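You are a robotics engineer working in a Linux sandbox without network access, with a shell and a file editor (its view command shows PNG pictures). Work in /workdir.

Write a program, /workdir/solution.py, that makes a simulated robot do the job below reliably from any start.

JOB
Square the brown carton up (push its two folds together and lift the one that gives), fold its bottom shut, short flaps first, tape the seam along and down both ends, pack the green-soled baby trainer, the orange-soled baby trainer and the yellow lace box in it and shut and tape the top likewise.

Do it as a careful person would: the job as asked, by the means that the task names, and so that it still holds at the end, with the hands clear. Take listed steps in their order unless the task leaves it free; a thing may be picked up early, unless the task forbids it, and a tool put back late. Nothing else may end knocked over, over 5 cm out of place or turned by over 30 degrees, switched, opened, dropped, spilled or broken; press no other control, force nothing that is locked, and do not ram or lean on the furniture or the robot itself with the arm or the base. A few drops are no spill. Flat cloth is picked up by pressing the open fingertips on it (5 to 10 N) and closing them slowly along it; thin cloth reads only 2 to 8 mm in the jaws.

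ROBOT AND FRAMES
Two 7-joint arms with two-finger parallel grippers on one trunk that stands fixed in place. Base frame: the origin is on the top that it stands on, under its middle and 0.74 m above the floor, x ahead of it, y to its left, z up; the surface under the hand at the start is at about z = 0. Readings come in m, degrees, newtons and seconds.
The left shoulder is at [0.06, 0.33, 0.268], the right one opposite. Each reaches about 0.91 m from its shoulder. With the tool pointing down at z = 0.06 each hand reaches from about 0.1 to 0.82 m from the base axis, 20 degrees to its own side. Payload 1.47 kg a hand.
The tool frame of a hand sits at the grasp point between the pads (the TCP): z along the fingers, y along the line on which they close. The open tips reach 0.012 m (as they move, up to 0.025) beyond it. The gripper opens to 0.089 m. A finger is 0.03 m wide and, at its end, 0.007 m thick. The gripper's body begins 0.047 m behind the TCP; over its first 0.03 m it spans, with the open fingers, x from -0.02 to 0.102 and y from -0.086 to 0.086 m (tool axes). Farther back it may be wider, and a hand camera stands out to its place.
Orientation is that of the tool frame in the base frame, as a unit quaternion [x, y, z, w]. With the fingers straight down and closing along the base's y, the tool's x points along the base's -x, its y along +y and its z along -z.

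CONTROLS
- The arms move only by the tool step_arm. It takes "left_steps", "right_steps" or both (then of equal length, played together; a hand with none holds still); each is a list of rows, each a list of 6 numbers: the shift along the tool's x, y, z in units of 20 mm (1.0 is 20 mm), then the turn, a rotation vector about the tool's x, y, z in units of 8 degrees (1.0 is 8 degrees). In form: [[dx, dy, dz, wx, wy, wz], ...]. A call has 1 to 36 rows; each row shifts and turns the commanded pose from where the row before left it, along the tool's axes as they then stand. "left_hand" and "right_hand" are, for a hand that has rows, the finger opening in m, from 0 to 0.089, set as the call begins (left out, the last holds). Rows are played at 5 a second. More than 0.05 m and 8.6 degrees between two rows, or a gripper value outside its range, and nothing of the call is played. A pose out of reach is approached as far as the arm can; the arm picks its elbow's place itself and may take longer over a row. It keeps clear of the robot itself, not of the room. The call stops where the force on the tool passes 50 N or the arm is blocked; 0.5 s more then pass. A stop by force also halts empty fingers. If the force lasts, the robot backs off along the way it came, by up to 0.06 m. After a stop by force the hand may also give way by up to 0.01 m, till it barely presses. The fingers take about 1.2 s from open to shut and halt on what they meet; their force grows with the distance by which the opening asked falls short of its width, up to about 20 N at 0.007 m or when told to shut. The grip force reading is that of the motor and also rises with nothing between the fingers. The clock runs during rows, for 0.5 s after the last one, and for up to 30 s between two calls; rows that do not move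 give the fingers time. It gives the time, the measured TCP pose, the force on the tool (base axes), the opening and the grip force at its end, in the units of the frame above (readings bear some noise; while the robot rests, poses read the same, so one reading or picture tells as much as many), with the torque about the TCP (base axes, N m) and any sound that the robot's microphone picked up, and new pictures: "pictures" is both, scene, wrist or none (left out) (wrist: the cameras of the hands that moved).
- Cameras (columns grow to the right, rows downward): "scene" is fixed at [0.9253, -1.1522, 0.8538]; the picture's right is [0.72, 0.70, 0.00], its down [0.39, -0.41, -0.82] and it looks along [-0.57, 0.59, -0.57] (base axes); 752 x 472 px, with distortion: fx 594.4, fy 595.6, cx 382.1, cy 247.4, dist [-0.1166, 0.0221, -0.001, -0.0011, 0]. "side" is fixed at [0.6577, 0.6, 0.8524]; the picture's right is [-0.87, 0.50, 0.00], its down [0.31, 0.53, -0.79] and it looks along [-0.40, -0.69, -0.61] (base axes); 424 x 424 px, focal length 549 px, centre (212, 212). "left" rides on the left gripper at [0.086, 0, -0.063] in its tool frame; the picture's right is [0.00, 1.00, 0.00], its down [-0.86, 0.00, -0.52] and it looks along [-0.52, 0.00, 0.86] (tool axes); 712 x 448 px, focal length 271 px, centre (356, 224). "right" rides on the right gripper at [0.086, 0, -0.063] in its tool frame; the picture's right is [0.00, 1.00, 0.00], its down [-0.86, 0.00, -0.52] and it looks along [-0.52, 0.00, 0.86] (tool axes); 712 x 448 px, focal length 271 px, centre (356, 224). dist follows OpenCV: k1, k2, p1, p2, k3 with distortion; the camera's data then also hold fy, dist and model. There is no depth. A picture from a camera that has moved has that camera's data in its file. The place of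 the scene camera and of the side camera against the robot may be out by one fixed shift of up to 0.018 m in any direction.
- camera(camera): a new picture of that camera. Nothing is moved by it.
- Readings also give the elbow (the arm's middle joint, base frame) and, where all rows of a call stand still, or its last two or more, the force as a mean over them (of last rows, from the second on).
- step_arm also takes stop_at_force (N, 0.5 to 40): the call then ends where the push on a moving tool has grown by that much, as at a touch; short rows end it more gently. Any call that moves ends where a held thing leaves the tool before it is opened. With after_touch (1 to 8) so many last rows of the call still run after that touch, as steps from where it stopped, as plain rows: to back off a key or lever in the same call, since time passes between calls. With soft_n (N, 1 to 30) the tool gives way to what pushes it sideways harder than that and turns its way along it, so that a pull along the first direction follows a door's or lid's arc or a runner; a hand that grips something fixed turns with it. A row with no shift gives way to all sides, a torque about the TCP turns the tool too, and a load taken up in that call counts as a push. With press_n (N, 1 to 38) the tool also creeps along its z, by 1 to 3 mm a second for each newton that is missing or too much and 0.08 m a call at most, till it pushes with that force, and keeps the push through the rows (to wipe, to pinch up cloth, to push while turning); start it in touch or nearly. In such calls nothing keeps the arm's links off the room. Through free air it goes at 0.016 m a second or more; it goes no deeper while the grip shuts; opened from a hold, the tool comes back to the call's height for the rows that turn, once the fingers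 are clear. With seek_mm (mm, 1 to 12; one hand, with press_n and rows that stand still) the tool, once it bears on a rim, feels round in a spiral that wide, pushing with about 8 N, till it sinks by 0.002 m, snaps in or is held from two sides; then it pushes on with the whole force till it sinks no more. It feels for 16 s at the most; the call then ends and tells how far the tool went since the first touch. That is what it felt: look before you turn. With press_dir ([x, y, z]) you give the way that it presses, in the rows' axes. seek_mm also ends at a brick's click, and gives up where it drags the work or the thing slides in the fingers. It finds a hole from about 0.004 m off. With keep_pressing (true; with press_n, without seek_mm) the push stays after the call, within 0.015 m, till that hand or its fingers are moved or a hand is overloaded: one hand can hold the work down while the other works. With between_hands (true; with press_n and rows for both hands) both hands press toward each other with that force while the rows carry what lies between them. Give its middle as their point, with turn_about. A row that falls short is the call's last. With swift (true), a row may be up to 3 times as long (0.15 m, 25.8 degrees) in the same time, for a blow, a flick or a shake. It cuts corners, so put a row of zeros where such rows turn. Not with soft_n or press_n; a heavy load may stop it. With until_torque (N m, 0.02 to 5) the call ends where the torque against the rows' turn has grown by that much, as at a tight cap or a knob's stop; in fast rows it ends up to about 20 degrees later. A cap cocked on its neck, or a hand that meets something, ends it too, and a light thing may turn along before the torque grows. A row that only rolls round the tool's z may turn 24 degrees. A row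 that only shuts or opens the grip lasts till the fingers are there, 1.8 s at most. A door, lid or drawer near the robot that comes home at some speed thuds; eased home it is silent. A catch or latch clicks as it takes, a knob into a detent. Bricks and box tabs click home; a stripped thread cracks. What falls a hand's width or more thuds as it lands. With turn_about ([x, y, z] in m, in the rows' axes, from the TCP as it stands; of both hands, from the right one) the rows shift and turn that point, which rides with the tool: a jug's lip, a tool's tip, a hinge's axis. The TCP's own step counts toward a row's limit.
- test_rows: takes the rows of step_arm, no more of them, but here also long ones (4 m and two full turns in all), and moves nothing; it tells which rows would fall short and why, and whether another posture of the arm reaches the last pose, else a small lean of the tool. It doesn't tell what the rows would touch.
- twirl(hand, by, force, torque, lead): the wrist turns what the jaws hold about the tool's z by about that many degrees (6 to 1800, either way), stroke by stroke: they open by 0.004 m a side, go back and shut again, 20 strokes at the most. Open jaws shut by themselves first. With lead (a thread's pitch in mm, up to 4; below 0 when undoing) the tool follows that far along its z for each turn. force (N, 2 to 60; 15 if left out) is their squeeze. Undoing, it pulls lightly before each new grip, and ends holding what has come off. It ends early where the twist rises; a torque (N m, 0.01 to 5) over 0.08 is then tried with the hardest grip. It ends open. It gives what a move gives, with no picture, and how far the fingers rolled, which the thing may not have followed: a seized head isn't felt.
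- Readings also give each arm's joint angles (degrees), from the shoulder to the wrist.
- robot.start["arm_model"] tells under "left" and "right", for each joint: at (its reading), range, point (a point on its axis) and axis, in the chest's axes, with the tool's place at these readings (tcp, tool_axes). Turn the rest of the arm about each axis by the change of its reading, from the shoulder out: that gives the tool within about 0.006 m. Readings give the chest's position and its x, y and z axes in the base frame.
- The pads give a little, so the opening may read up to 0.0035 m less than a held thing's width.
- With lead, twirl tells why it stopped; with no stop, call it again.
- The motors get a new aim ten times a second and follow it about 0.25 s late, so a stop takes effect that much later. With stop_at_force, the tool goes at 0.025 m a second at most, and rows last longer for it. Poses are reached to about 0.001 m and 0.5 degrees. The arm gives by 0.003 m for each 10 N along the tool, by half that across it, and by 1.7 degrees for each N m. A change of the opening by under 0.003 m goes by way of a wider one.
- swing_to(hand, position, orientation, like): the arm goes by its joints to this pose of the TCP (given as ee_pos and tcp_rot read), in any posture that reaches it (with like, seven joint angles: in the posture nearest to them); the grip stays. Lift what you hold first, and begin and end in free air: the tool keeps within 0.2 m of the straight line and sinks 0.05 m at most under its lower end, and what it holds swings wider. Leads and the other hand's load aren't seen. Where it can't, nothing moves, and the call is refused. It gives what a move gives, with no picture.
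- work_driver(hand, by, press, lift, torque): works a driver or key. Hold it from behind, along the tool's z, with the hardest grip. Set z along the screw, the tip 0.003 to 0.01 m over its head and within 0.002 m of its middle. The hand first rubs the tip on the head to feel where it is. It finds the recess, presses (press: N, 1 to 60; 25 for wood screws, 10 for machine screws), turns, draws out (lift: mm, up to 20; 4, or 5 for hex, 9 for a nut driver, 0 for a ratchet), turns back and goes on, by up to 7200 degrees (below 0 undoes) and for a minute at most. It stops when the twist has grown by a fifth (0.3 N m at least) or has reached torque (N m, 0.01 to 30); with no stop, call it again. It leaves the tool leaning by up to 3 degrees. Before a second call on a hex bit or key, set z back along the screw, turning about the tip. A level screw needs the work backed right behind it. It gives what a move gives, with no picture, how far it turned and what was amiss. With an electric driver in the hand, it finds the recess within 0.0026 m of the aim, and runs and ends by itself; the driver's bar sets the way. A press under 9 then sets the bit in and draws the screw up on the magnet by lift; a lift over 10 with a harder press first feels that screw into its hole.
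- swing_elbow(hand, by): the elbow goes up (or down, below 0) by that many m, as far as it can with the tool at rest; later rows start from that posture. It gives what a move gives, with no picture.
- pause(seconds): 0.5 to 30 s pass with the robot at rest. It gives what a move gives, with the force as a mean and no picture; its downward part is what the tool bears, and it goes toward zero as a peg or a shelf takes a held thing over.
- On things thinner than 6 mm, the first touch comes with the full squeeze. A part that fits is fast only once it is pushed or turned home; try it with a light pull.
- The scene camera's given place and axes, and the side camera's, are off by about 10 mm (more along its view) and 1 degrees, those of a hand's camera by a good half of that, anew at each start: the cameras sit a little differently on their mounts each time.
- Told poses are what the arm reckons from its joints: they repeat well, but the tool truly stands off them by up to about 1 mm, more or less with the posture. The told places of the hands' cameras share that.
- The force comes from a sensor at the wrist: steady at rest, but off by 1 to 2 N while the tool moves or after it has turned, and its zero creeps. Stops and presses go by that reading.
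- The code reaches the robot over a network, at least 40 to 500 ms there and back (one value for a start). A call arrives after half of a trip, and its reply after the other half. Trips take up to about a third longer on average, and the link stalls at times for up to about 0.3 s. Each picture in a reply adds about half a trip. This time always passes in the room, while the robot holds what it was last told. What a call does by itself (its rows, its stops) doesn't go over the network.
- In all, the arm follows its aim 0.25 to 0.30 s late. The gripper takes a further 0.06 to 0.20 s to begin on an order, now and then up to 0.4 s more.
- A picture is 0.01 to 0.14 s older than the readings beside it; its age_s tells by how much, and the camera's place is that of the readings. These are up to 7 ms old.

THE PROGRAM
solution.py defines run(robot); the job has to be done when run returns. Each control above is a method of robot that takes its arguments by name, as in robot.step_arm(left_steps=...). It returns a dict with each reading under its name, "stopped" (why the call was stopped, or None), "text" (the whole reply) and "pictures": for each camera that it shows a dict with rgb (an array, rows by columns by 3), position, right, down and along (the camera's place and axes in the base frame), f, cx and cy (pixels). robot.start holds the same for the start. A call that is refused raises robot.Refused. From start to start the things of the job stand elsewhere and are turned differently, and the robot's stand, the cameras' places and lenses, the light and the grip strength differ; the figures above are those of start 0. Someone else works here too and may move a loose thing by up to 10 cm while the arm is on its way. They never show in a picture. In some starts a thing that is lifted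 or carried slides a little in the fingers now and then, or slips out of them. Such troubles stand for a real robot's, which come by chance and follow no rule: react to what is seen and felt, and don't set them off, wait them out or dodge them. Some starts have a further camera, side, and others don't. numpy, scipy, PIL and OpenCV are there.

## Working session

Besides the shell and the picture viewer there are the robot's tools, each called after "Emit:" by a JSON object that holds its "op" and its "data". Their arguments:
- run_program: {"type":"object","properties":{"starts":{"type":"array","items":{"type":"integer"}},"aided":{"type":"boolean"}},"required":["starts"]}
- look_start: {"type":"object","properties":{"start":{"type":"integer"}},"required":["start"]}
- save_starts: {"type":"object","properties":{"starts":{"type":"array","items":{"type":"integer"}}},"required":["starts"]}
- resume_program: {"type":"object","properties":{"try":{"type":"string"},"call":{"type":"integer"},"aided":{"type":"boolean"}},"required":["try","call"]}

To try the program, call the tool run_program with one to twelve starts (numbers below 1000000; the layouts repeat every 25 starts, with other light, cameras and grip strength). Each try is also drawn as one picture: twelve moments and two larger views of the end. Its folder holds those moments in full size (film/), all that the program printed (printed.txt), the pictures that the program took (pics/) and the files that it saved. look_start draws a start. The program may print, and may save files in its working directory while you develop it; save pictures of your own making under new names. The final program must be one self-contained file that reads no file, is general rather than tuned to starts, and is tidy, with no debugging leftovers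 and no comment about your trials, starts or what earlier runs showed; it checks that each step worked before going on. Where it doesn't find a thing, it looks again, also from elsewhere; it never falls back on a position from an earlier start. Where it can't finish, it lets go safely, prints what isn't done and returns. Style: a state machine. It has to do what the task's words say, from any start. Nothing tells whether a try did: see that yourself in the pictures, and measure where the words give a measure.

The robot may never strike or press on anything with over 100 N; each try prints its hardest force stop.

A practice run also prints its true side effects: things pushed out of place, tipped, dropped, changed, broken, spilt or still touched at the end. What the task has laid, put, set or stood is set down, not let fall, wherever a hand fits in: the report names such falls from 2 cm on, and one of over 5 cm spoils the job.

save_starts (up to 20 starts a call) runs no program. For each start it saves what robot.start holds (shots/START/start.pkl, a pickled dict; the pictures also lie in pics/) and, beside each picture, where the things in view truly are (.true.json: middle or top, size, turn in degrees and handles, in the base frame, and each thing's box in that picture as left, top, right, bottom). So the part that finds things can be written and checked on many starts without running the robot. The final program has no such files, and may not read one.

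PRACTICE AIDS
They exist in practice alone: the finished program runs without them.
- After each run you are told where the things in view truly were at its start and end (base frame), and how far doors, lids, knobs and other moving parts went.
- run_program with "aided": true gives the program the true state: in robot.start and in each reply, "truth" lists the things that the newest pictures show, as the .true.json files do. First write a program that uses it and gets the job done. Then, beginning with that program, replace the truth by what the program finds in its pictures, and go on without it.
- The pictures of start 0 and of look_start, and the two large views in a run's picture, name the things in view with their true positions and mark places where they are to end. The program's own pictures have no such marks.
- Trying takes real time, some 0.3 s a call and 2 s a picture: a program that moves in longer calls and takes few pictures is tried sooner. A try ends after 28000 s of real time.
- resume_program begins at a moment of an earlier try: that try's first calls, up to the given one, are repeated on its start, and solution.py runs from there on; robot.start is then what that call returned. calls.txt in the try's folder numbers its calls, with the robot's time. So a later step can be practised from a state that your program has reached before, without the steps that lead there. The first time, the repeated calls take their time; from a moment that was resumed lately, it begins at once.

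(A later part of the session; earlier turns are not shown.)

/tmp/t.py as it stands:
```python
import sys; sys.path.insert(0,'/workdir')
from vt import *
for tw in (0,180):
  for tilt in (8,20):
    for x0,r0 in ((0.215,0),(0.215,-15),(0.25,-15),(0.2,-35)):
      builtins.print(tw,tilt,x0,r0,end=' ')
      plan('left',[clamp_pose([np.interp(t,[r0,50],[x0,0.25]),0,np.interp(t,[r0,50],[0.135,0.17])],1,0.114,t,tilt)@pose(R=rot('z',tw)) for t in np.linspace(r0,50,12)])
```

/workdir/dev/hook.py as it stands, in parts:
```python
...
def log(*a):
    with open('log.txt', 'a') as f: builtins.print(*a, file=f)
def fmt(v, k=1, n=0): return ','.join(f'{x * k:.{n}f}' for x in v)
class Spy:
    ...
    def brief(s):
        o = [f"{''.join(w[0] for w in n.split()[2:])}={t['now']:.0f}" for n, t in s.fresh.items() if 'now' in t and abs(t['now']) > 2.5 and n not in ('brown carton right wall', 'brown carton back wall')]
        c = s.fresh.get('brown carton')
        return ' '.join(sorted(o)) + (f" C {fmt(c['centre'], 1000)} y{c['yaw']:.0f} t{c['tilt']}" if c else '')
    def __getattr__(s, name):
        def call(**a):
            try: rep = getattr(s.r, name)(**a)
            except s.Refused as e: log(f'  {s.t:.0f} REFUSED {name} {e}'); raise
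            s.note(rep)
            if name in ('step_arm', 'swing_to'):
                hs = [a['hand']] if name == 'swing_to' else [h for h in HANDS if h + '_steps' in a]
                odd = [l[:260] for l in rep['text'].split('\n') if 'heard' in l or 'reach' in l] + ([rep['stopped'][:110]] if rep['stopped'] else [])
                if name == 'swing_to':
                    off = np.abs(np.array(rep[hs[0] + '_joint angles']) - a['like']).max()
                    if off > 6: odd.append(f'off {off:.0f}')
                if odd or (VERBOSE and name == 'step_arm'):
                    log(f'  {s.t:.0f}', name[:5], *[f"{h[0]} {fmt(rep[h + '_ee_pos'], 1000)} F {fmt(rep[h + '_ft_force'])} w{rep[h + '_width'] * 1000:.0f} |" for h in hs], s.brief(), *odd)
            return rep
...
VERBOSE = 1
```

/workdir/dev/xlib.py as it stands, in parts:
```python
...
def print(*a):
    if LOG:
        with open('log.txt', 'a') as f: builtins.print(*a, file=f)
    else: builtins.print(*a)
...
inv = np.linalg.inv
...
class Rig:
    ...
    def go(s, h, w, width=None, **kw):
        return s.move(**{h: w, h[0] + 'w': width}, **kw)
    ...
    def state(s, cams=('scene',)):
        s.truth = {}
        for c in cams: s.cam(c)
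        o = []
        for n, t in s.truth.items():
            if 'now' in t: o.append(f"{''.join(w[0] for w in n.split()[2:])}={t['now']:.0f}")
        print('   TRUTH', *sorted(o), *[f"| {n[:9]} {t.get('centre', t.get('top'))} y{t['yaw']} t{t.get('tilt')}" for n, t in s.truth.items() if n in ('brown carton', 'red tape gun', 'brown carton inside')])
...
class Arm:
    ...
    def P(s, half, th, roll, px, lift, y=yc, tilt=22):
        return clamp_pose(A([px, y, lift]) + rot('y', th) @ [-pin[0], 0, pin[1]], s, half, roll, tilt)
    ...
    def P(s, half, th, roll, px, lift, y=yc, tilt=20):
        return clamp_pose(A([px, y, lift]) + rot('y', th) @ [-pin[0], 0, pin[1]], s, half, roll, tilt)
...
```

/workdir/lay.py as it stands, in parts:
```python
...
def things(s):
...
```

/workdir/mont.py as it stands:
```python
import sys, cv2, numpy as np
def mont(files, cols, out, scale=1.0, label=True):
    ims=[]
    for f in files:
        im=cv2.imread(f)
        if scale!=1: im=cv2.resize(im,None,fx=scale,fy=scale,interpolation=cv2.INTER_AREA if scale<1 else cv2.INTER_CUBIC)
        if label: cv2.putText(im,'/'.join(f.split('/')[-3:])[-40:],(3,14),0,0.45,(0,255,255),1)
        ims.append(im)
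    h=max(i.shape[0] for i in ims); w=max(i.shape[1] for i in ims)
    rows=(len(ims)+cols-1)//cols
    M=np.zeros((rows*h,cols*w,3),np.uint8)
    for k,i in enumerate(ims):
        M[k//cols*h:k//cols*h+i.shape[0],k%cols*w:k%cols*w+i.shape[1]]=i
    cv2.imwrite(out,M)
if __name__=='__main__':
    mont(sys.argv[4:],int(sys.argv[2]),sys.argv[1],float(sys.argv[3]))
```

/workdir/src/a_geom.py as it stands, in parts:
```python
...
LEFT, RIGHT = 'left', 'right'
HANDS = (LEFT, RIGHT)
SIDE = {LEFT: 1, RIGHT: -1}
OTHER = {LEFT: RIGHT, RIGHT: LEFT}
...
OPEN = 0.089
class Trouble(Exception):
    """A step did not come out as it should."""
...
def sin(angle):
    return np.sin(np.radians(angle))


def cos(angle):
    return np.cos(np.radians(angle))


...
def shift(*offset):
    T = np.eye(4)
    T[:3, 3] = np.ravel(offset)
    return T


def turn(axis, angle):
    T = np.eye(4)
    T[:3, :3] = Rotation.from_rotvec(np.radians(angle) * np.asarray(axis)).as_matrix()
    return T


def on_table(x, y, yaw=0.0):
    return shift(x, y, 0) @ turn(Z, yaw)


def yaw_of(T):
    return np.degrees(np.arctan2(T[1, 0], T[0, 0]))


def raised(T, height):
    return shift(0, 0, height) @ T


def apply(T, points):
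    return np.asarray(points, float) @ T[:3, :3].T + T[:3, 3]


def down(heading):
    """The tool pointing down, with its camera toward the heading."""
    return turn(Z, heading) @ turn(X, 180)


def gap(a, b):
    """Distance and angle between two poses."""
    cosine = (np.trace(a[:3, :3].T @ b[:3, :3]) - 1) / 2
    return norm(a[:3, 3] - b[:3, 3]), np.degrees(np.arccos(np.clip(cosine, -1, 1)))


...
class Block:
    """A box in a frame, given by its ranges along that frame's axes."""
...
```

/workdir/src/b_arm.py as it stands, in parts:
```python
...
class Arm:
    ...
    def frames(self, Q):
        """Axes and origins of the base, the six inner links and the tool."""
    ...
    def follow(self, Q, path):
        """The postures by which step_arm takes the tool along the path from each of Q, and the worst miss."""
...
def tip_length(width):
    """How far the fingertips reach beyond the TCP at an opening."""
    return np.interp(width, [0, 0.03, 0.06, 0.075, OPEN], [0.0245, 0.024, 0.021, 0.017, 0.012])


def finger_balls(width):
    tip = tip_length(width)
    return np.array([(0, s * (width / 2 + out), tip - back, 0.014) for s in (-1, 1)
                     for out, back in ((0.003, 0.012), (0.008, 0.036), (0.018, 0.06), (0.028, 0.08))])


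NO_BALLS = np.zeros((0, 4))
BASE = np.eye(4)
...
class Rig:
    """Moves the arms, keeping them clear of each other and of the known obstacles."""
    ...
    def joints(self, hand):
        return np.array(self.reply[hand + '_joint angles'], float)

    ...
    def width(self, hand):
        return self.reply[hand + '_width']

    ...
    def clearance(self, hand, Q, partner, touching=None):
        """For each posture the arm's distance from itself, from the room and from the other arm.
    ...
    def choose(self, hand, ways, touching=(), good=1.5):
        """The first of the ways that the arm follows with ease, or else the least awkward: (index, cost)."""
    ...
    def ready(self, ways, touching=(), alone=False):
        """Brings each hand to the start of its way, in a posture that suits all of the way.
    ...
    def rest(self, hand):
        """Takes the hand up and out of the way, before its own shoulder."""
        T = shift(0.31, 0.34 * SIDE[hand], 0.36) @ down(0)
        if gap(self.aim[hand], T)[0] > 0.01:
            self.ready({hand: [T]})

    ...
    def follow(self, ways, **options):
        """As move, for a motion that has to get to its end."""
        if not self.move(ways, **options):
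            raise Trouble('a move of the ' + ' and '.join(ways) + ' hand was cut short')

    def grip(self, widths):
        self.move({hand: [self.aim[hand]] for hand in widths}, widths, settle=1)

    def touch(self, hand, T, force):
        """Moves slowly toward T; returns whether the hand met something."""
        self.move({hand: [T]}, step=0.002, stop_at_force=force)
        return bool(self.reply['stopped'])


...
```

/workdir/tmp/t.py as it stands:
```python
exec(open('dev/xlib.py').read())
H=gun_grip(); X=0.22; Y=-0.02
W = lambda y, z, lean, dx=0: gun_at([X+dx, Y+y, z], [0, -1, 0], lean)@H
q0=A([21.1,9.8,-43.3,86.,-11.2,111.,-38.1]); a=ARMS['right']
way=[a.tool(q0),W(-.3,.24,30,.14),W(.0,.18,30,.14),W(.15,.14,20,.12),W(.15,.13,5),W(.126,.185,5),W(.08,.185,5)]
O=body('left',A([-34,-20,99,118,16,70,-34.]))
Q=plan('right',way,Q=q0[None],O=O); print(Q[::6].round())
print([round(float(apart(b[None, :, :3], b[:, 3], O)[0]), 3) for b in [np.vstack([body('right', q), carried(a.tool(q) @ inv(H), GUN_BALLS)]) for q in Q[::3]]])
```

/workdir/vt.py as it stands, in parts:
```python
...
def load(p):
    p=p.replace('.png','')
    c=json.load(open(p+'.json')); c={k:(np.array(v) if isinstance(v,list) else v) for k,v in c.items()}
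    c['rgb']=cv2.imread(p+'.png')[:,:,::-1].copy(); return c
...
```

View /workdir/start0/pics/000_scene.png

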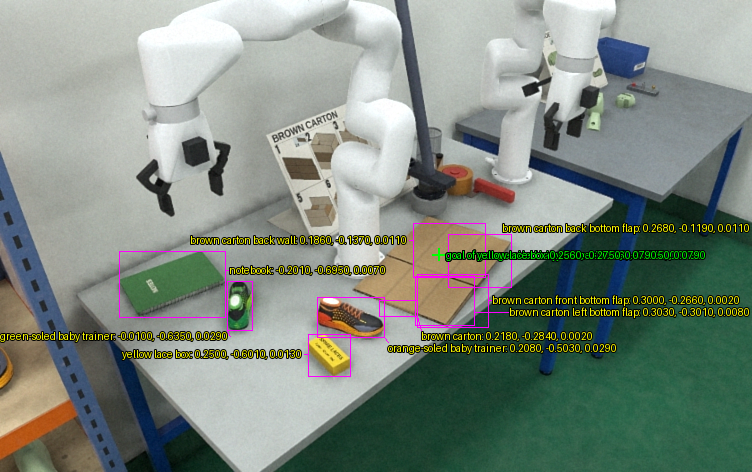

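```bash
cd /workdir && python3 lay.py; ls shots/9/pics; python3 mont.py tmp/m.png 2 0.9 shots/9/pics/*scene.png shots/11/pics/*scene.png shots/6/pics/*scene.png shots/15/pics/*scene.png; python3 -c "
import json,glob
from lay import things
for n,t in things(9).items(): print(t)
"
```

```text
1 [ 0.126 -0.095] -90.0 ([0.485, -0.17], -90.0) []
2 [ 0.188 -0.124] -101.0 ([0.464, -0.18], -79.0) []
3 [ 0.126 -0.095] -90 ([0.485, -0.17], -90.0) []
4 [ 0.154 -0.104] -99.0 ([0.477, -0.259], -85.0) []
5 [ 0.2   -0.123] -103.0 ([0.496, -0.154], -97.0) []
6 [ 0.144 -0.077] -72 ([0.419, -0.164], -81.0) []
7 [ 0.226 -0.113] -100.0 ([0.49, -0.222], -91.0) ['pen pot']
8 [ 0.126 -0.145] -90.0 ([0.485, -0.22], -90.0) []
9 [ 0.239 -0.058] -88.0 ([0.474, -0.144], -93.0) []
10 [ 0.126 -0.095] -90.0 ([0.485, -0.17], -90.0) []
11 [ 0.217 -0.229] -87.0 ([0.44, -0.206], -88.0) ['pen pot']
12 [ 0.167 -0.11 ] -85.0 ([0.434, -0.106], -95.0) []
13 [ 0.181 -0.176] -77.0 ([0.482, -0.192], -90.0) []
14 [ 0.126 -0.095] -90.0 ([0.485, -0.17], -90.0) []
15 [ 0.155 -0.128] -122.0 ([0.508, -0.22], -88.0) []
16 [ 0.126 -0.095] -90.0 ([0.485, -0.17], -90.0) []
18 [ 0.18  -0.201] -95.0 ([0.46, -0.304], -96.0) ['pen pot']
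19 [ 0.126 -0.095] -90.0 ([0.485, -0.17], -90.0) []
20 [ 0.126 -0.095] -90.0 ([0.485, -0.17], -90.0) []
21 [ 0.126 -0.095] -90.0 ([0.485, -0.17], -90.0) []
22 [ 0.15  -0.134] -94.0 ([0.499, -0.09], -87.0) []
23 [ 0.126 -0.095] -90.0 ([0.485, -0.17], -90.0) []
24 [ 0.126 -0.145] -90.0 ([0.485, -0.22], -90.0) []
000_left.json
000_left.png
000_left.true.json
000_right.json
000_right.png
000_right.true.json
000_scene.json
000_scene.png
000_scene.true.json
000_side.json
000_side.png
000_side.true.json
{'name': 'brown carton', 'centre': [0.239, -0.058, 0.002], 'size': [0.22, 0.091, 0.004], 'yaw': -88.0, 'tilt': 0, 'foot_top_z': [0.0, 0.004]}
{'name': 'green-soled baby trainer', 'centre': [0.224, 0.294, 0.029], 'size': [0.053, 0.148, 0.058], 'yaw': -66.0, 'tilt': 0, 'foot_top_z': [0.0, 0.058]}
{'name': 'brown carton inside', 'top': [0.199, -0.059, 0.079], 'size': [0.208, 0.138], 'yaw': -88.0}
{'name': 'orange-soled baby trainer', 'centre': [0.247, 0.154, 0.029], 'size': [0.053, 0.148, 0.058], 'yaw': 67.0, 'tilt': 0, 'foot_top_z': [0.0, 0.058], 'box': [136, 0, 204, 26]}
{'name': 'yellow lace box', 'centre': [0.06, 0.138, 0.013], 'size': [0.09, 0.04, 0.026], 'yaw': -124.0, 'tilt': 0, 'foot_top_z': [0.0, 0.026]}
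{'name': 'leaflet', 'centre': [0.474, -0.144, 0.133], 'size': [0.42, 0.193, 0.265], 'yaw': -93.0, 'tilt': 0, 'foot_top_z': [0.0, 0.265], 'box': [0, 95, 197, 377]}
{'name': 'notebook', 'centre': [0.501, 0.295, 0.007], 'size': [0.155, 0.21, 0.013], 'yaw': -10.0, 'tilt': 0, 'foot_top_z': [0.0, 0.013], 'box': [269, 119, 440, 248]}
{'name': 'brown carton back top flap', 'centre': [0.327, -0.206, 0.011], 'handles': [[0.356, -0.205, 0.011]], 'moves': 'turns', 'axis': [-0.03, 1.0, 0.0], 'pivot': [0.289, -0.207, 0.011], 'now': 0.0, 'shut_open': [90.0, 0.0]}
{'name': 'brown carton front top flap', 'centre': [0.322, -0.056, 0.002], 'handles': [[0.352, -0.055, 0.002]], 'moves': 'turns', 'axis': [0.03, -1.0, 0.0], 'pivot': [0.284, -0.057, 0.002], 'now': 0.0, 'shut_open': [90.0, 0.0], 'box': [0, 0, 127, 76]}
{'name': 'brown carton left top flap', 'centre': [0.318, -0.021, 0.008], 'handles': [[0.347, -0.02, 0.008]], 'moves': 'turns', 'axis': [-0.03, 1.0, -0.03], 'pivot': [0.279, -0.022, 0.008], 'now': 0.0, 'shut_open': [90.0, 0.0], 'box': [0, 0, 123, 72]}
{'name': 'brown carton right top flap', 'centre': [0.324, -0.241, 0.004], 'handles': [[0.354, -0.24, 0.004]], 'moves': 'turns', 'axis': [0.03, -1.0, 0.03], 'pivot': [0.286, -0.242, 0.004], 'now': -0.0, 'shut_open': [90.0, 0.0]}
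{'name': 'brown carton back wall', 'centre': [0.243, -0.208, 0.011], 'moves': 'turns', 'axis': [-1.0, -0.03, 0.0], 'pivot': [0.246, -0.318, 0.009], 'now': 178.0, 'shut_open': [90.0, 0.0]}
{'name': 'brown carton left wall', 'centre': [0.238, -0.023, 0.008], 'moves': 'turns', 'axis': [-1.0, -0.03, 0.0], 'pivot': [0.24, -0.098, 0.009], 'now': 2.0, 'shut_open': [90.0, 0.0]}
{'name': 'brown carton right wall', 'centre': [0.244, -0.243, 0.004], 'moves': 'turns', 'axis': [-1.0, -0.03, 0.0], 'pivot': [0.242, -0.168, 0.004], 'now': 2.0, 'shut_open': [90.0, 0.0]}
{'name': 'brown carton back bottom flap', 'centre': [0.159, -0.21, 0.011], 'handles': [[0.13, -0.247, 0.011]], 'moves': 'turns', 'axis': [0.03, -1.0, 0.0], 'pivot': [0.197, -0.209, 0.011], 'now': 0.0, 'shut_open': [90.0, 0.0]}
{'name': 'brown carton front bottom flap', 'centre': [0.155, -0.061, 0.002], 'handles': [[0.124, -0.026, 0.002]], 'moves': 'turns', 'axis': [-0.03, 1.0, 0.0], 'pivot': [0.193, -0.06, 0.002], 'now': 0.0, 'shut_open': [90.0, 0.0]}
```

View /workdir/tmp/m.png

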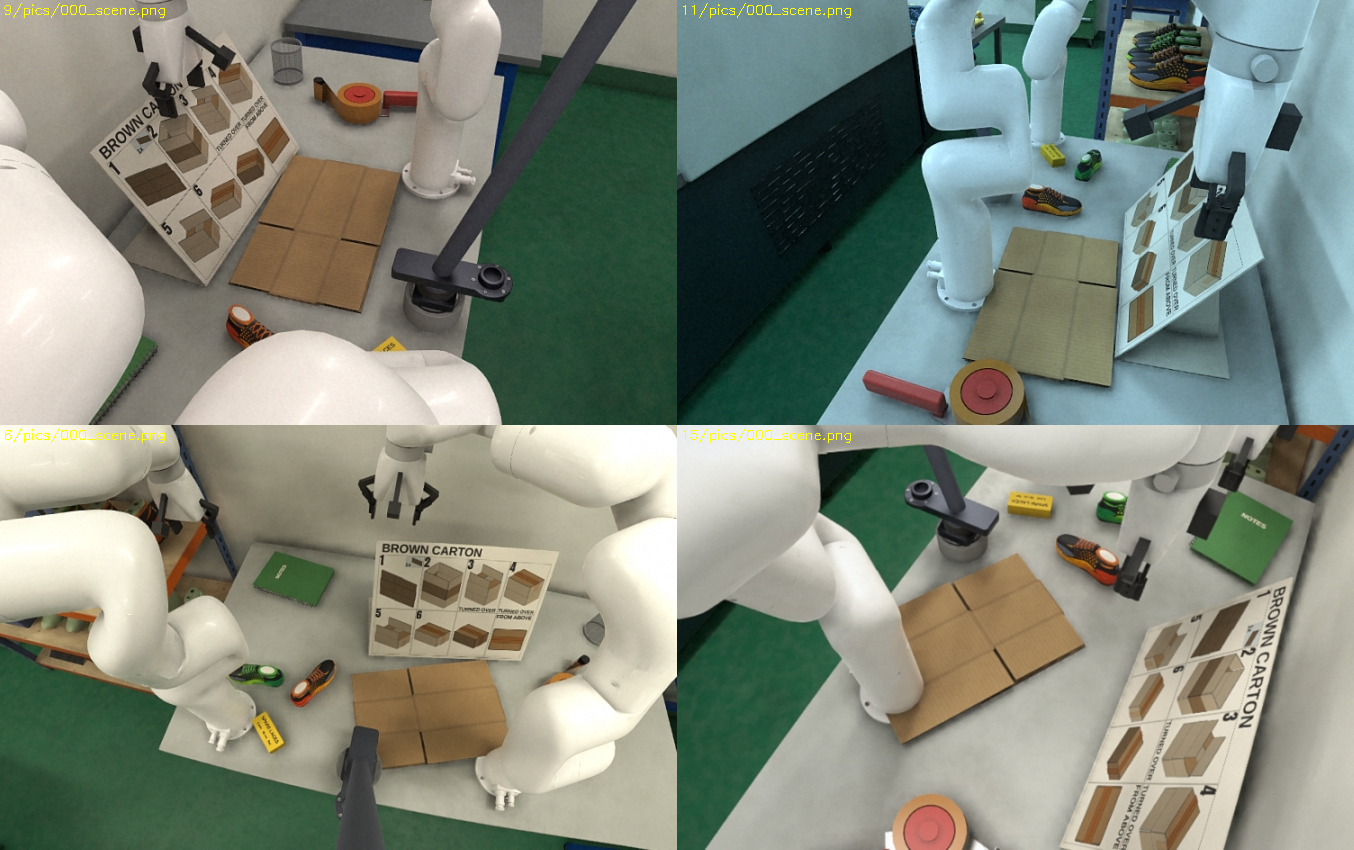

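View /workdir/tmp/a.png

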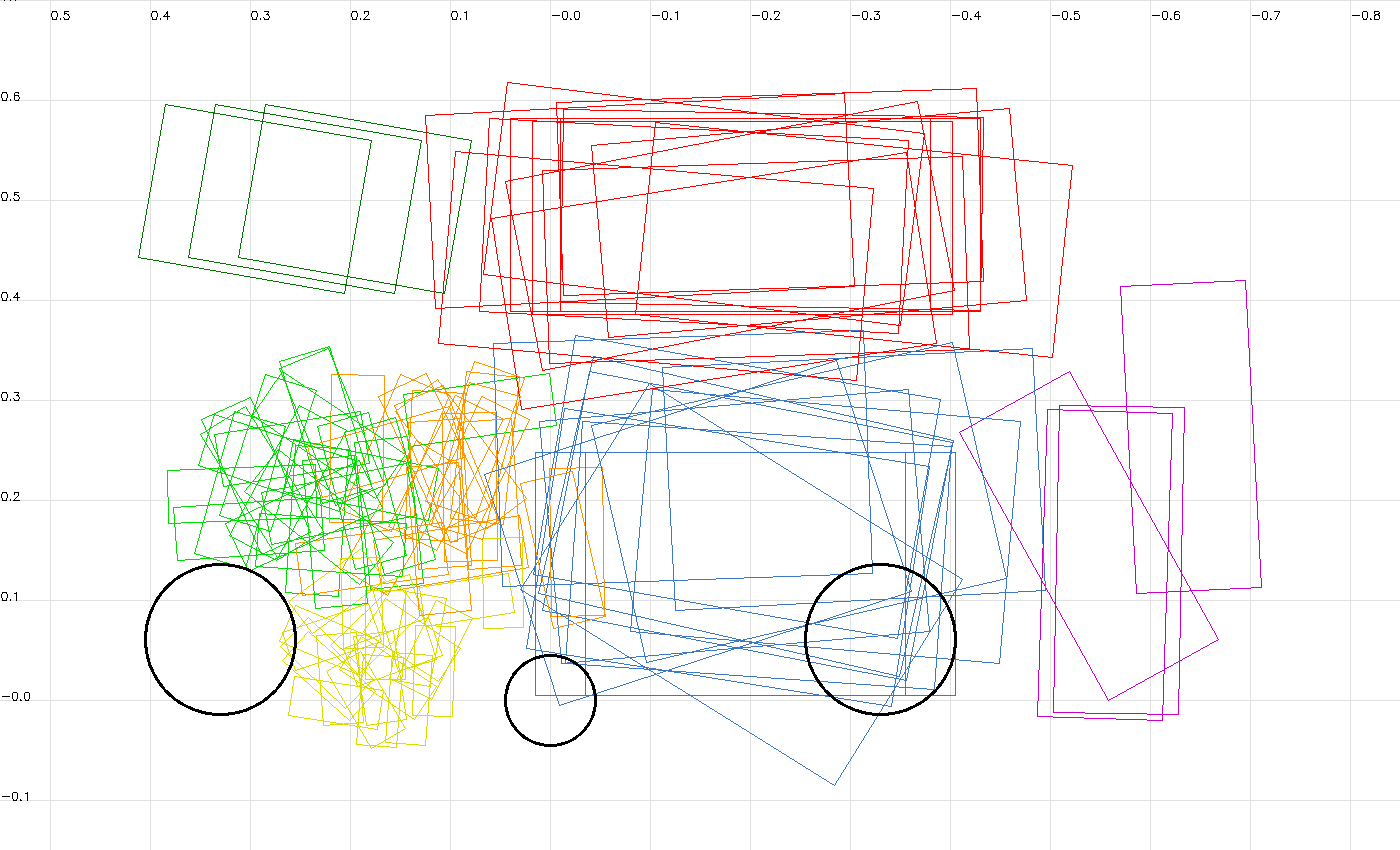

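```bash
cd /workdir
tail -5 runs/033_start9/calls.txt | cut -c1-200; head -12 runs/034_start0/calls.txt | cut -c1-200; ls runs/034_start0 runs/034_start0/pics | head -40; python3 - <<'EOF'
from lay import things
for s in range(25):
    o=things(s)
    print(s,*[f"{n[:3]} {o[n]['centre'][0]:.2f},{o[n]['centre'][1]:.2f},{o[n]['yaw']:.0f} |" for n in ('green-soled baby trainer','orange-soled baby trainer','yellow lace box','red tape gun') if n in o])
EOF
```

```text
201 485.1 s step_arm
202 486.9 s step_arm
203 488.8 s step_arm
204 490.6 s step_arm
205 490.9 s camera
1 2.7 s swing_to
2 6.2 s swing_to
3 6.3 s camera
4 8.5 s swing_to
5 8.6 s camera
6 10.7 s swing_to
7 10.8 s camera
8 14.9 s swing_to
9 14.9 s camera
10 17.3 s swing_to
11 18.4 s swing_to
12 18.5 s camera
runs/034_start0:
calls.txt
film
film.png
log.txt
pics
printed.txt
solution.py
truth.json

runs/034_start0/pics:
000_left.json
000_left.png
000_right.json
000_right.png
000_scene.json
000_scene.png
000_side.json
000_side.png
004_left.json
004_left.png
006_left.json
006_left.png
008_left.json
008_left.png
011_left.json
011_left.png
014_right.json
014_right.png
018_right.json
018_right.png
020_right.json
020_right.png
023_right.json
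023_right.png
0 gre -0.01,-0.64,52 | ora 0.21,-0.50,-66 | yel 0.25,-0.60,-8 |
1 gre 0.22,0.29,122 | ora 0.23,0.10,63 | yel 0.10,0.08,-81 |
2 gre 0.21,0.19,-75 | ora 0.21,0.08,-89 | yel 0.02,0.21,4 |
3 gre 0.18,0.23,-94 | ora 0.15,0.10,-170 | yel 0.02,0.17,8 |
4 gre 0.19,0.16,-84 | ora 0.25,0.07,84 | yel 0.02,0.22,48 |
5 gre 0.25,0.28,72 | ora 0.24,0.09,127 | yel 0.05,0.12,153 |
6 gre 0.17,0.30,4 | ora 0.18,0.15,-120 | yel 0.04,0.22,-134 |
7 gre 0.21,0.31,-106 | ora 0.25,0.12,115 | yel 0.07,0.17,0 | red 0.16,-0.54,29 |
8 gre 0.27,0.22,112 | ora 0.14,0.18,8 | yel 0.05,0.16,-70 |
9 gre 0.22,0.29,-66 | ora 0.25,0.15,67 | yel 0.06,0.14,-124 |
10 gre 0.22,0.26,62 | ora 0.23,0.12,87 | yel 0.06,0.22,-113 |
11 gre 0.22,0.19,-11 | ora 0.16,-0.03,-89 | yel 0.11,0.21,-54 | red 0.14,-0.57,-1 |
12 gre 0.15,0.22,-4 | ora 0.25,0.16,-164 | yel 0.02,0.16,-124 |
13 gre 0.29,0.07,-172 | ora 0.25,0.19,89 | yel 0.12,0.05,-179 | red 0.26,-0.64,3 |
14 gre 0.25,0.26,-171 | ora 0.21,0.11,-86 | yel 0.07,0.17,-46 |
15 gre 0.28,0.22,-73 | ora 0.24,0.07,75 | yel 0.08,0.15,-162 |
16 gre 0.21,0.31,2 | ora 0.21,0.11,-86 | yel -0.00,0.17,175 |
17 gre 0.10,-0.62,142 | ora 0.06,-0.48,88 | yel 0.29,-0.59,-23 |
18 gre 0.20,0.16,-74 | ora 0.15,-0.01,103 | yel 0.06,0.13,169 | red 0.14,-0.56,-2 |
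19 gre 0.24,0.27,-18 | ora 0.26,0.07,71 | yel 0.10,0.19,2 |
20 gre 0.18,0.23,141 | ora 0.21,0.11,-86 | yel 0.00,0.18,-150 |
21 gre 0.18,0.25,25 | ora 0.24,0.10,112 | yel 0.06,0.22,109 |
22 gre 0.17,0.21,-85 | ora 0.16,0.11,-85 | yel -0.00,0.21,-99 |
23 gre 0.27,0.22,146 | ora 0.23,0.08,65 | yel 0.00,0.14,175 |
24 gre 0.20,0.21,-169 | ora 0.21,0.06,-86 | yel 0.03,0.12,-2 |
```

```bash
cd /workdir && cat > src/c_things.py <<'EOF'


# ---------------------------------------------------------------- the things

GREEN, ORANGE, LACES = 'green-soled trainer', 'orange-soled trainer', 'lace box'
GUN, CARTON, LEAFLET = 'tape gun', 'carton', 'leaflet'
GOODS = (LACES, ORANGE, GREEN)

# A thing's frame lies on the table under it. A trainer's x points to its toe, the gun's to its nose.
EXTENT = {GREEN: ((-0.074, 0.074), (-0.0265, 0.0265), (0, 0.058)),
          ORANGE: ((-0.074, 0.074), (-0.0265, 0.0265), (0, 0.058)),
          LACES: ((-0.045, 0.045), (-0.02, 0.02), (0, 0.026)),
          GUN: ((-0.153, 0.153), (-0.056, 0.069), (0, 0.058))}

# The carton's y runs along its seams. While it lies, its frame is under the long wall that is
# lowest, its top flaps point along x, and the fold that gives is toward -y.
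LENGTH, WIDTH, WALL, FLAP, CARD = 0.22, 0.15, 0.092, 0.075, 0.004
TUBE = WALL + 2 * FLAP
SHEET = ((-TUBE / 2, TUBE / 2), (-LENGTH / 2 - WIDTH, LENGTH / 2), (0, 0.013))

# The leaflet's frame is at the middle of its front edge, with x pointing in under its face.
LEAFLET_WIDTH, LEAFLET_FACE, LEAFLET_LEAN = 0.42, 0.297, 26.8


def corners(ranges):
    return np.array(list(itertools.product(*ranges)), float)


def footprint(name, pose):
    """Points spread over the patch of table that a thing covers."""
    along, across, _ = EXTENT[name]
    return apply(pose, corners((np.linspace(*along, 7), np.linspace(*across, 3), [0.01])))


def blocks_of(name, pose):
    if name == LEAFLET:
        return [Block(pose @ turn(Y, LEAFLET_LEAN), (0, 0.06), (-LEAFLET_WIDTH / 2, LEAFLET_WIDTH / 2), (0, LEAFLET_FACE))]
    return [Block(pose, *EXTENT[name])]
EOF
cat > src/e_job.py <<'EOF'


# ---------------------------------------------------------------- poses of the hands

BENCH_X, BENCH_Y = 0.215, -0.03
SQUARING_SPOT = on_table(BENCH_X, 0.0)
BENCH = Block(BASE, (0.08, 0.348), (-0.3, 0.16), (0, 1))
GRASP_HEIGHT = {GREEN: 0.04, ORANGE: 0.04, LACES: 0.028}


def both(way_of):
    return {hand: way_of(hand) for hand in HANDS}


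def edge_on(hand, point, tilt, roll=0.0):
    """The hand, leaning out to its own side, with the narrow side of its fingertips at the point."""
    side = SIDE[hand]
    return shift(point) @ turn(Y, roll) @ turn(X, -side * tilt) @ down(90 * side) @ shift(0.015, 0, -0.023)


def grasps_of(name):
    """Poses of the tool in a thing's frame that hold it across its width, the plainest first."""
    along = (0,) if name == LACES else (-0.015, 0.005, -0.035)
    return [shift(x, 0, GRASP_HEIGHT[name]) @ down(heading) @ turn(Y, pitch)
            for pitch in (0, 15, -15, 30, -30) for x in along for heading in (0, 180)]


def opening_for(name):
    return np.ptp(EXTENT[name][1]) + 0.026


def balls_of(name, hold):
    along, across, up = EXTENT[name]
    radius = max(across[1], up[1] / 2)
    centres = [(x, 0, up[1] / 2) for x in np.linspace(along[0] + radius, along[1] - radius, 4)]
    return np.c_[apply(inv(hold), centres), np.full(4, radius)]


# ---------------------------------------------------------------- the job

class Job:
    """Each state is a method that returns the name of the next state."""

    def __init__(self, robot):
        self.rig = Rig(robot)
        self.eyes = Eyes(self.rig)
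        self.state = 'survey'
        self.home = {}

    def run(self):
        while self.state != 'done':
            self.state = self.step()

    def step(self):
        return getattr(self, self.state)()

    # making room

    def survey(self):
        self.eyes.survey()
        self.home = dict(self.eyes.places)
        return 'clear_bench'

    def clear_bench(self):
        """Sets aside whatever of the goods lies where the carton is to be worked on."""
        places = self.eyes.places
        in_the_way = [name for name in GOODS if BENCH.distance(footprint(name, places[name])).min() < 0]
        if not in_the_way:
            return 'ease_leaflet_back'
        name = min(in_the_way, key=lambda n: abs(places[n][1, 3]))
        hand, hold = self.pick(name, grasps_of(name))
        self.set_aside(name, hand, hold)
        return 'clear_bench'

    def fingers_fit(self, name, T):
        balls = finger_balls(opening_for(name))
        others = [b for other, group in self.rig.obstacles.items() if other not in (name, 'fence') for b in group]
        return min((b.distance(apply(T, balls[:, :3])) - balls[:, 3]).min() for b in others) > -0.004

    def pick(self, name, holds):
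        """Takes a thing up by one of the holds; returns the hand and the hold."""
        rig, eyes = self.rig, self.eyes
        for _ in range(4):
            place = eyes.places[name]
            options = [hold for hold in holds if self.fingers_fit(name, place @ hold)] or holds
            ways = [[raised(place @ hold, 0.11), place @ hold] for hold in options]
            hand = LEFT if place[1, 3] > -0.12 else RIGHT
            index, cost = rig.choose(hand, ways, [name])
            if cost > 4:
                other_index, other_cost = rig.choose(OTHER[hand], ways, [name])
                if other_cost < cost:
                    hand, index = OTHER[hand], other_index
            rig.rest(OTHER[hand])
            rig.ready({hand: ways[index]}, [name])
            rig.grip({hand: opening_for(name)})
            distance, angle = gap(eyes.spot(name, hand), place)
            if distance < 0.015 and angle < 12:
                break
        else:
            raise Trouble(f'the {name} does not stay where it was seen')
        hold = options[index]
        T = eyes.places[name] @ hold
        rig.follow({hand: [raised(T, 0.08), T]}, step=0.015, settle=1)
        rig.grip({hand: 0})
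        rig.follow({hand: [raised(T, 0.07)]}, step=0.015)
        if abs(rig.width(hand) - np.ptp(EXTENT[name][1])) > 0.012:
            raise Trouble(f'the {name} is not in the hand')
        rig.load[hand] = balls_of(name, hold)
        del rig.obstacles[name]
        return hand, hold

    def free_spots(self, name):
        """Places off the bench with bare table all round, the nearest first."""
        here = self.eyes.places[name]
        others = [b for other, group in self.rig.obstacles.items() if other != 'fence' for b in group]
        spots = []
        for x, y, yaw in itertools.product(np.arange(0.18, 0.4, 0.02), np.arange(0.19, 0.4, 0.02), range(-90, 91, 30)):
            spot = on_table(x, y, yaw)
            points = footprint(name, spot)
            if (BENCH.distance(points).min() > 0.012 and min(b.distance(points).min() for b in others) > 0.03
                    and norm(points[:, :2] - self.rig.arms[LEFT].shoulder[:2], axis=1).min() > 0.09
                    and self.eyes.bare(points).mean() > 0.85):
                spots.append(spot)
        return sorted(spots, key=lambda spot: gap(spot, here)[0] + gap(spot, here)[1] / 2000)

    def set_aside(self, name, hand, hold):
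        rig = self.rig
        spots = self.free_spots(name)[:40]
        if not spots:
            raise Trouble(f'there is no room for the {name}')
        ways = [[raised(spot @ hold, 0.09), spot @ hold] for spot in spots]
        index, _ = rig.choose(hand, ways)
        rig.ready({hand: ways[index]})
        self.set_down(name, hand, spots[index] @ hold, opening_for(name))
        rig.follow({hand: [raised(rig.aim[hand], 0.11)]})
        self.eyes.places[name] = spots[index]
        self.eyes.spot(name, hand)

    def set_down(self, name, hand, T, opening):
        """Lowers a held thing till it stands, and lets go."""
        rig = self.rig
        rig.follow({hand: [raised(T, 0.012)]})
        rig.touch(hand, raised(T, -0.006), 2.5)
        rig.grip({hand: opening})
        rig.load[hand] = NO_BALLS

    def ease_leaflet_back(self):
        return 'place_sheet'

    # squaring up

    def place_sheet(self):
        """Slides the flat carton under the fingertips to where both hands can reach its folds."""
        rig = self.rig
        sheet = self.eyes.carton('flat')
        distance, angle = gap(sheet, SQUARING_SPOT)
        if distance < 0.008 and angle < 2.5:
            return 'square_up'
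        middle = shift(np.mean(SHEET, axis=1))
        best = None
        for hand in HANDS:
            holds = [shift(0, y, 0) @ down(heading) @ shift(0, 0, -tip_length(OPEN) - 0.006) for y in (0, 0.04) for heading in (90, -90)]
            ways = [[raised(sheet @ middle @ hold, 0.06), sheet @ middle @ hold, SQUARING_SPOT @ middle @ hold] for hold in holds]
            index, cost = rig.choose(hand, ways, [CARTON], good=0.5)
            if best is None or cost < best[0]:
                best = cost, hand, ways[index]
        _, hand, way = best
        rig.rest(OTHER[hand])
        rig.ready({hand: way}, [CARTON])
        rig.follow({hand: [raised(way[1], 0.012)]}, widths={hand: OPEN}, step=0.01)
        if not rig.touch(hand, raised(way[1], -0.012), 5):
            raise Trouble('the fingers do not meet the flat carton')
        depth = rig.aim[hand][2, 3] - way[1][2, 3] - 0.002
        rig.follow({hand: [raised(way[1], depth)]}, settle=1)
        rig.follow({hand: [raised(way[2], depth)]}, step=0.008, angle=3, settle=1)
        rig.follow({hand: [raised(way[2], 0.08)]})
        self.eyes.places[CARTON] = SQUARING_SPOT
        return 'place_sheet'


def run(robot):
    Job(robot).run()
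EOF
cat > dev/cheat.py <<'EOF'
TRUE_NAME = {GREEN: 'green-soled baby trainer', ORANGE: 'orange-soled baby trainer', LACES: 'yellow lace box', GUN: 'red tape gun', CARTON: 'brown carton', LEAFLET: 'leaflet'}
HAND_CAMERA = shift(0.086, 0, -0.063) @ turn(Y, -31.16) @ turn(Z, 90)
def viewing(eye, target, heading):
    z = np.subtract(target, eye); z = z / norm(z); y = -np.array([cos(heading), sin(heading), 0]); y -= z * (y @ z); y /= norm(y)
    T = shift(eye); T[:3, :3] = np.column_stack([np.cross(y, z), y, z]); return T @ inv(HAND_CAMERA)
SURVEY = {LEFT: [((0.40, 0.25, 0.46), (0.22, 0.22, 0), 0), ((0.26, 0.04, 0.46), (0.24, 0.1, 0), -80), ((0.17, 0.08, 0.48), (0.3, 0.05, 0), -160), ((0.36, 0.05, 0.50), (0.15, -0.05, 0), 0)],
          RIGHT: [((0.40, -0.25, 0.46), (0.22, -0.22, 0), 0), ((0.26, -0.04, 0.46), (0.24, -0.1, 0), 80), ((0.17, -0.12, 0.48), (0.33, -0.15, 0), 160), ((0.3, -0.62, 0.46), (0.18, -0.58, 0), -40)]}
def true_place(name, shape='flat'):
    t = SPY.truth[TRUE_NAME[name]]; T = on_table(*t['centre'][:2], t['yaw'])
    if name == CARTON and shape not in ('flat', 'tube'):
        a = np.array(t['centre']); b = np.array(SPY.truth['brown carton back wall']['centre']); c = (a + b) / 2
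        d = np.array(SPY.truth['brown carton left wall']['centre']) - SPY.truth['brown carton right wall']['centre']
        return on_table(c[0], c[1], np.degrees(np.arctan2(d[1], d[0])) - 90)
    if name in (GREEN, ORANGE, CARTON): return T @ turn(Z, 90)
    if name == LEAFLET: return T @ turn(Z, 90) @ shift(-0.0965, 0, 0)
    return T
class Eyes:
    def __init__(s, rig): s.rig = rig; s.places = {}
    def shot(s, c): return s.rig.robot.camera(camera=c)
    def note(s, name, T): s.places[name] = T; s.rig.obstacles[name] = blocks_of(name, T); return T
    def survey(s):
        rig = s.rig
        rig.obstacles['unseen'] = [Block(BASE, (0.15, 1), (-1, 1), (0, 0.28)), Block(BASE, (-1, -0.08), (-1, 1), (0, 0.28))]
        for hand in HANDS:
            rig.rest(OTHER[hand])
            for v in SURVEY[hand]: rig.ready({hand: [viewing(*v)]}); s.shot(hand)
        del rig.obstacles['unseen']
        for n in (*GOODS, GUN, LEAFLET): s.note(n, true_place(n))
        s.places[CARTON] = true_place(CARTON)
    def spot(s, name, hand):
        s.shot(hand); t = SPY.truth[TRUE_NAME[name]]; log('    spot', name, t['centre'], t['yaw'], t['tilt']); return s.note(name, true_place(name))
    def bare(s, P):
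        t = SPY.truth['notebook']
        return (Block(on_table(*t['centre'][:2], t['yaw']), (-.078, .078), (-.105, .105), (0, 1)).distance(P) > 0.01) & (P[:, 1] < t['centre'][1] + 0.125)
    def carton(s, shape):
        rig = s.rig
        for hand in HANDS:
            T = edge_on(hand, (BENCH_X + 0.04, BENCH_Y + 0.12 * SIDE[hand], 0.30), 10)
            if gap(T, rig.aim[hand])[0] > 0.005: rig.ready({h: [edge_on(h, (BENCH_X + 0.04, BENCH_Y + 0.12 * SIDE[h], 0.30), 10)] for h in HANDS})
        for hand in HANDS: s.shot(hand)
        T = s.places[CARTON] = true_place(CARTON, shape); log('    carton', shape, fmt(T[:2, 3], 1000), f'{yaw_of(T):.1f}', SPY.brief())
        rig.obstacles[CARTON] = [Block(T, *SHAPES[shape])]
        return T
SHAPES = {'flat': SHEET}
EOF
cat >> dev/hook.py <<'EOF'
MEMORY = None; STOP_AT = None; MAX_STEPS = 60
_step = Job.step
def step(self):
    global MAX_STEPS
    MAX_STEPS -= 1
    mem = dict(job={k: v for k, v in vars(self).items() if k not in ('rig', 'eyes')}, eyes={k: v for k, v in vars(self.eyes).items() if k not in ('rig', 'views')},
               rig={k: getattr(self.rig, k) for k in ('aim', 'load')}, obstacles={n: [(b.frame, b.half) for b in g] for n, g in self.rig.obstacles.items() if n not in ('mast', 'fence')}, truth=SPY.truth)
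    pickle.dump(mem, open(f'mem_{SPY.t:07.1f}_{self.state}.pkl', 'wb'))
    log(f'== {self.state} t={SPY.t:.0f}')
    if self.state == STOP_AT or MAX_STEPS < 0: return 'done'
    return _step(self)
Job.step = step
def run(robot):
    job = Job(Spy(robot))
    if MEMORY:
        import zlib
        m = pickle.loads(zlib.decompress(base64.b64decode(MEMORY))); vars(job).update(m['job']); vars(job.eyes).update(m['eyes']); vars(job.rig).update(m['rig']); SPY.truth = {**m['truth'], **SPY.truth}
        job.rig.obstacles.update({n: [Block(f, *np.c_[-h, h]) for f, h in g] for n, g in m['obstacles'].items()})
    try: main(job)
    except Exception: log(traceback.format_exc()[-900:])
def main(job): job.run()
def print(*a): log('PRINT', *a)
EOF
cat > res <<'EOF'
#!/usr/bin/env python3
# ./res RUN STATE [k] -> writes dev/mem.py, prints the call number
import sys, glob, base64, zlib
d = glob.glob(f'/workdir/runs/{sys.argv[1]}*')[0]; fs = sorted(glob.glob(f'{d}/mem_*_{sys.argv[2]}.pkl')); f = fs[int(sys.argv[3]) if len(sys.argv) > 3 else 0]
t = float(f.split('mem_')[1][:7]); c = [l.split() for l in open(d + '/calls.txt')]
print(d.split('/')[-1], 'call', max(int(l[0]) for l in c if float(l[1]) <= t + 0.051), 't', t)
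open('/workdir/dev/mem.py', 'w').write(f'MEMORY = {base64.b64encode(zlib.compress(open(f, "rb").read()))!r}\n')
EOF
chmod +x res
cat > lg <<'EOF'
#!/bin/bash
# logs of the newest run (all starts)
cd /workdir; n=${R:-$(ls runs | tail -1 | cut -c1-3)}; for d in runs/${n}*; do echo "# $d"; grep -E "${1:-.}" $d/log.txt | cut -c1-${W:-200} | tail -${N:-60}; done
EOF
chmod +x lg; echo "STOP_AT='square_up'; MAX_STEPS=10" > dev/t.py; ./mk cheat t
```

```text
(no output)
```

Emit:
{"op": "run_program", "data": {"starts": [1], "aided": true}}

```text
start 1: the program ran to its end; ended at 74 s after 45 calls; force stops 0; side effects: none; picture: runs/035_start1/film.png
truly, at the start (base frame, m): brown carton middle [0.126, -0.095, 0.002], turned -90.0 degrees; green-soled baby trainer middle [0.217, 0.288, 0.029], turned 122.0 degrees; brown carton inside top [0.086, -0.095, 0.079], turned -90.0 degrees; orange-soled baby trainer middle [0.227, 0.104, 0.029], turned 63.0 degrees; yellow lace box middle [0.1, 0.083, 0.013], turned -81.0 degrees; leaflet middle [0.485, -0.17, 0.133], turned -90.0 degrees; notebook middle [0.501, 0.295, 0.007], turned -10.0 degrees; brown carton left top flap middle [0.206, -0.06, 0.008], turned to 0.0 degrees (shut 90.0, open 0.0); brown carton front top flap middle [0.21, -0.095, 0.002], turned to 0.0 degrees (shut 90.0, open 0.0); brown carton back top flap middle [0.21, -0.245, 0.011], turned to 0.0 degrees (shut 90.0, open 0.0); brown carton left wall middle [0.126, -0.06, 0.008], turned to 2.0 degrees (shut 90.0, open 0.0); brown carton back wall middle [0.126, -0.245, 0.011], turned to 178.0 degrees (shut 90.0, open 0.0)
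truly, at the end (base frame, m): brown carton middle [0.126, -0.095, 0.002], turned -90.0 degrees; green-soled baby trainer middle [0.217, 0.288, 0.029], turned 122.0 degrees; brown carton inside top [0.086, -0.095, 0.079], turned -90.0 degrees; orange-soled baby trainer middle [0.227, 0.104, 0.029], turned 63.0 degrees; yellow lace box middle [0.341, 0.231, 0.013], turned -90.0 degrees; notebook middle [0.501, 0.295, 0.007], turned -10.0 degrees; brown carton left top flap middle [0.206, -0.06, 0.008], turned to 0.0 degrees (shut 90.0, open 0.0); brown carton left wall middle [0.126, -0.06, 0.008], turned to 2.0 degrees (shut 90.0, open 0.0); brown carton front top flap middle [0.21, -0.095, 0.002], turned to 0.0 degrees (shut 90.0, open 0.0); brown carton left bottom flap middle [0.046, -0.06, 0.008], turned to 0.0 degrees (shut 90.0, open 0.0); leaflet middle [0.485, -0.17, 0.133], turned -90.0 degrees; brown carton back top flap middle [0.21, -0.245, 0.011], turned to 0.0 degrees (shut 90.0, open 0.0); brown carton front bottom flap middle [0.042, -0.095, 0.002], turned to 0.0 degrees (shut 90.0, open 0.0); red tape gun middle [0.16, -0.526, 0.029], turned 10.0 degrees; brown carton back wall middle [0.126, -0.245, 0.011], turned to 178.0 degrees (shut 90.0, open 0.0); brown carton back bottom flap middle [0.042, -0.245, 0.011], turned to 0.0 degrees (shut 90.0, open 0.0)
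truly, parts that move: brown carton left top flap turns from 90 (shut) to 0 (open) degrees: 0 at the start, 0 to 0 on the way, 0 at the end; brown carton front top flap turns from 90 (shut) to 0 (open) degrees: 0 at the start, 0 to 0 on the way, 0 at the end; brown carton back top flap turns from 90 (shut) to 0 (open) degrees: 0 at the start, 0 to 0 on the way, 0 at the end; brown carton left wall turns from 90 (shut) to 0 (open) degrees: 2 at the start, 2 to 2 on the way, 2 at the end; brown carton back wall turns from 90 (shut) to 0 (open) degrees: 178 at the start, 178 to 178 on the way, 178 at the end; brown carton back bottom flap turns from 90 (shut) to 0 (open) degrees: 0 at the start, 0 to 0 on the way, 0 at the end; brown carton left bottom flap turns from 90 (shut) to 0 (open) degrees: 0 at the start, 0 to 0 on the way, 0 at the end; brown carton front bottom flap turns from 90 (shut) to 0 (open) degrees: 0 at the start, 0 to 0 on the way, 0 at the end
```

```bash
cd /workdir && ./lg
```

```text
# runs/035_start1
== survey t=0
== clear_bench t=34
    plan l cost 2.0 q 126,-26,-31,153,152,-38,35 -> 130,-3,-39,159,153,-10,36 own/room/mut 75,21,236 lim 22
  47 step_ l 100,83,138 F -0,-2,1 w66 |  C 126,-95,2 y-90 t0
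    spot lace box [0.1, 0.083, 0.013] -81.0 0
  50 step_ l 100,84,28 F -0,-1,0 w66 |  C 126,-95,2 y-90 t0
  52 step_ l 100,83,28 F -0,-2,1 w39 |  C 126,-95,2 y-90 t0
  54 step_ l 100,83,98 F -0,-1,0 w39 |  C 126,-95,2 y-90 t0
  64 step_ l 340,230,41 F -1,-1,0 w39 |  C 126,-95,2 y-90 t0
  66 step_ l 340,230,28 F 0,-0,0 w39 |  C 126,-95,2 y-90 t0 stopped in row 9 (left hand): the force on the tool changed by as much as was asked; the commanded pose now li
  68 step_ l 340,230,28 F 0,0,-0 w66 |  C 126,-95,2 y-90 t0
  70 step_ l 340,231,139 F 0,0,0 w66 |  C 126,-95,2 y-90 t0
    spot lace box [0.341, 0.231, 0.013] -90.0 0
== clear_bench t=70
  72 REFUSED swing_to it found no way there; nothing moved
  72 REFUSED swing_to it found no way there; nothing moved
  73 REFUSED swing_to it found no way there; nothing moved
 File "solution.py", line 578, in clear_bench
    hand, hold = self.pick(name, grasps_of(name))
                 ~~~~~~~~~^^^^^^^^^^^^^^^^^^^^^^^
  File "solution.py", line 601, in pick
    rig.ready({hand: ways[index]}, [name])
    ~~~~~~~~~^^^^^^^^^^^^^^^^^^^^^^^^^^^^^
  File "solution.py", line 421, in ready
    self.travel(hand, tracks[hand][0], ways[hand][0])
    ~~~~~~~~~~~^^^^^^^^^^^^^^^^^^^^^^^^^^^^^^^^^^^^^^
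  File "solution.py", line 407, in travel
    self.swing(hand, goal, T)
    ~~~~~~~~~~^^^^^^^^^^^^^^^
  File "solution.py", line 398, in swing
    self.swing(hand, (start + goal) / 2)
    ~~~~~~~~~~^^^^^^^^^^^^^^^^^^^^^^^^^^
  File "solution.py", line 399, in swing
    self.swing(hand, goal, T)
    ~~~~~~~~~~^^^^^^^^^^^^^^^
  File "solution.py", line 392, in swing
    raise Trouble(f'the {hand} arm refuses a swing') from None
<run_path>.Trouble: the left arm refuses a swing
```

```bash
cd /workdir && python3 - <<'EOF'
import re
p='dev/hook.py'; s=open(p).read()
s=s.replace("except s.Refused as e: log(f'  {s.t:.0f} REFUSED {name} {e}'); raise","""except s.Refused as e:
                log(f'  {s.t:.0f} REFUSED {name} {e}')
                if name == 'swing_to':
                    h = a['hand']; Q = np.linspace(JOB.rig.joints(h), a['like'], 5); c = JOB.rig.clearance(h, Q, JOB.rig.joints(OTHER[h]))
                    log('     ', h, fmt(Q[0]), '->', fmt(Q[-1]), 'own', fmt(c[0], 1000), 'room', fmt(c[1], 1000), 'mut', fmt(c[2], 1000), 'z', fmt(JOB.rig.arms[h].frames(Q)[1][:, 7, 2], 1000))
                raise""")
s=s.replace("    job = Job(Spy(robot))","    global JOB\n    JOB = job = Job(Spy(robot))")
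s=s.replace("rep['stopped'][:110]","'touch' if 'as was asked' in rep['stopped'] else rep['stopped'][:130]")
s=s.replace("for h in hs], s.brief(), *odd)","for h in hs], s.brief() if VERBOSE > 1 else '', *odd)")
open(p,'w').write(s)
EOF
./res 035 clear_bench 1; ./mk cheat t mem
```

```text
035_start1 call 39 t 69.7
```

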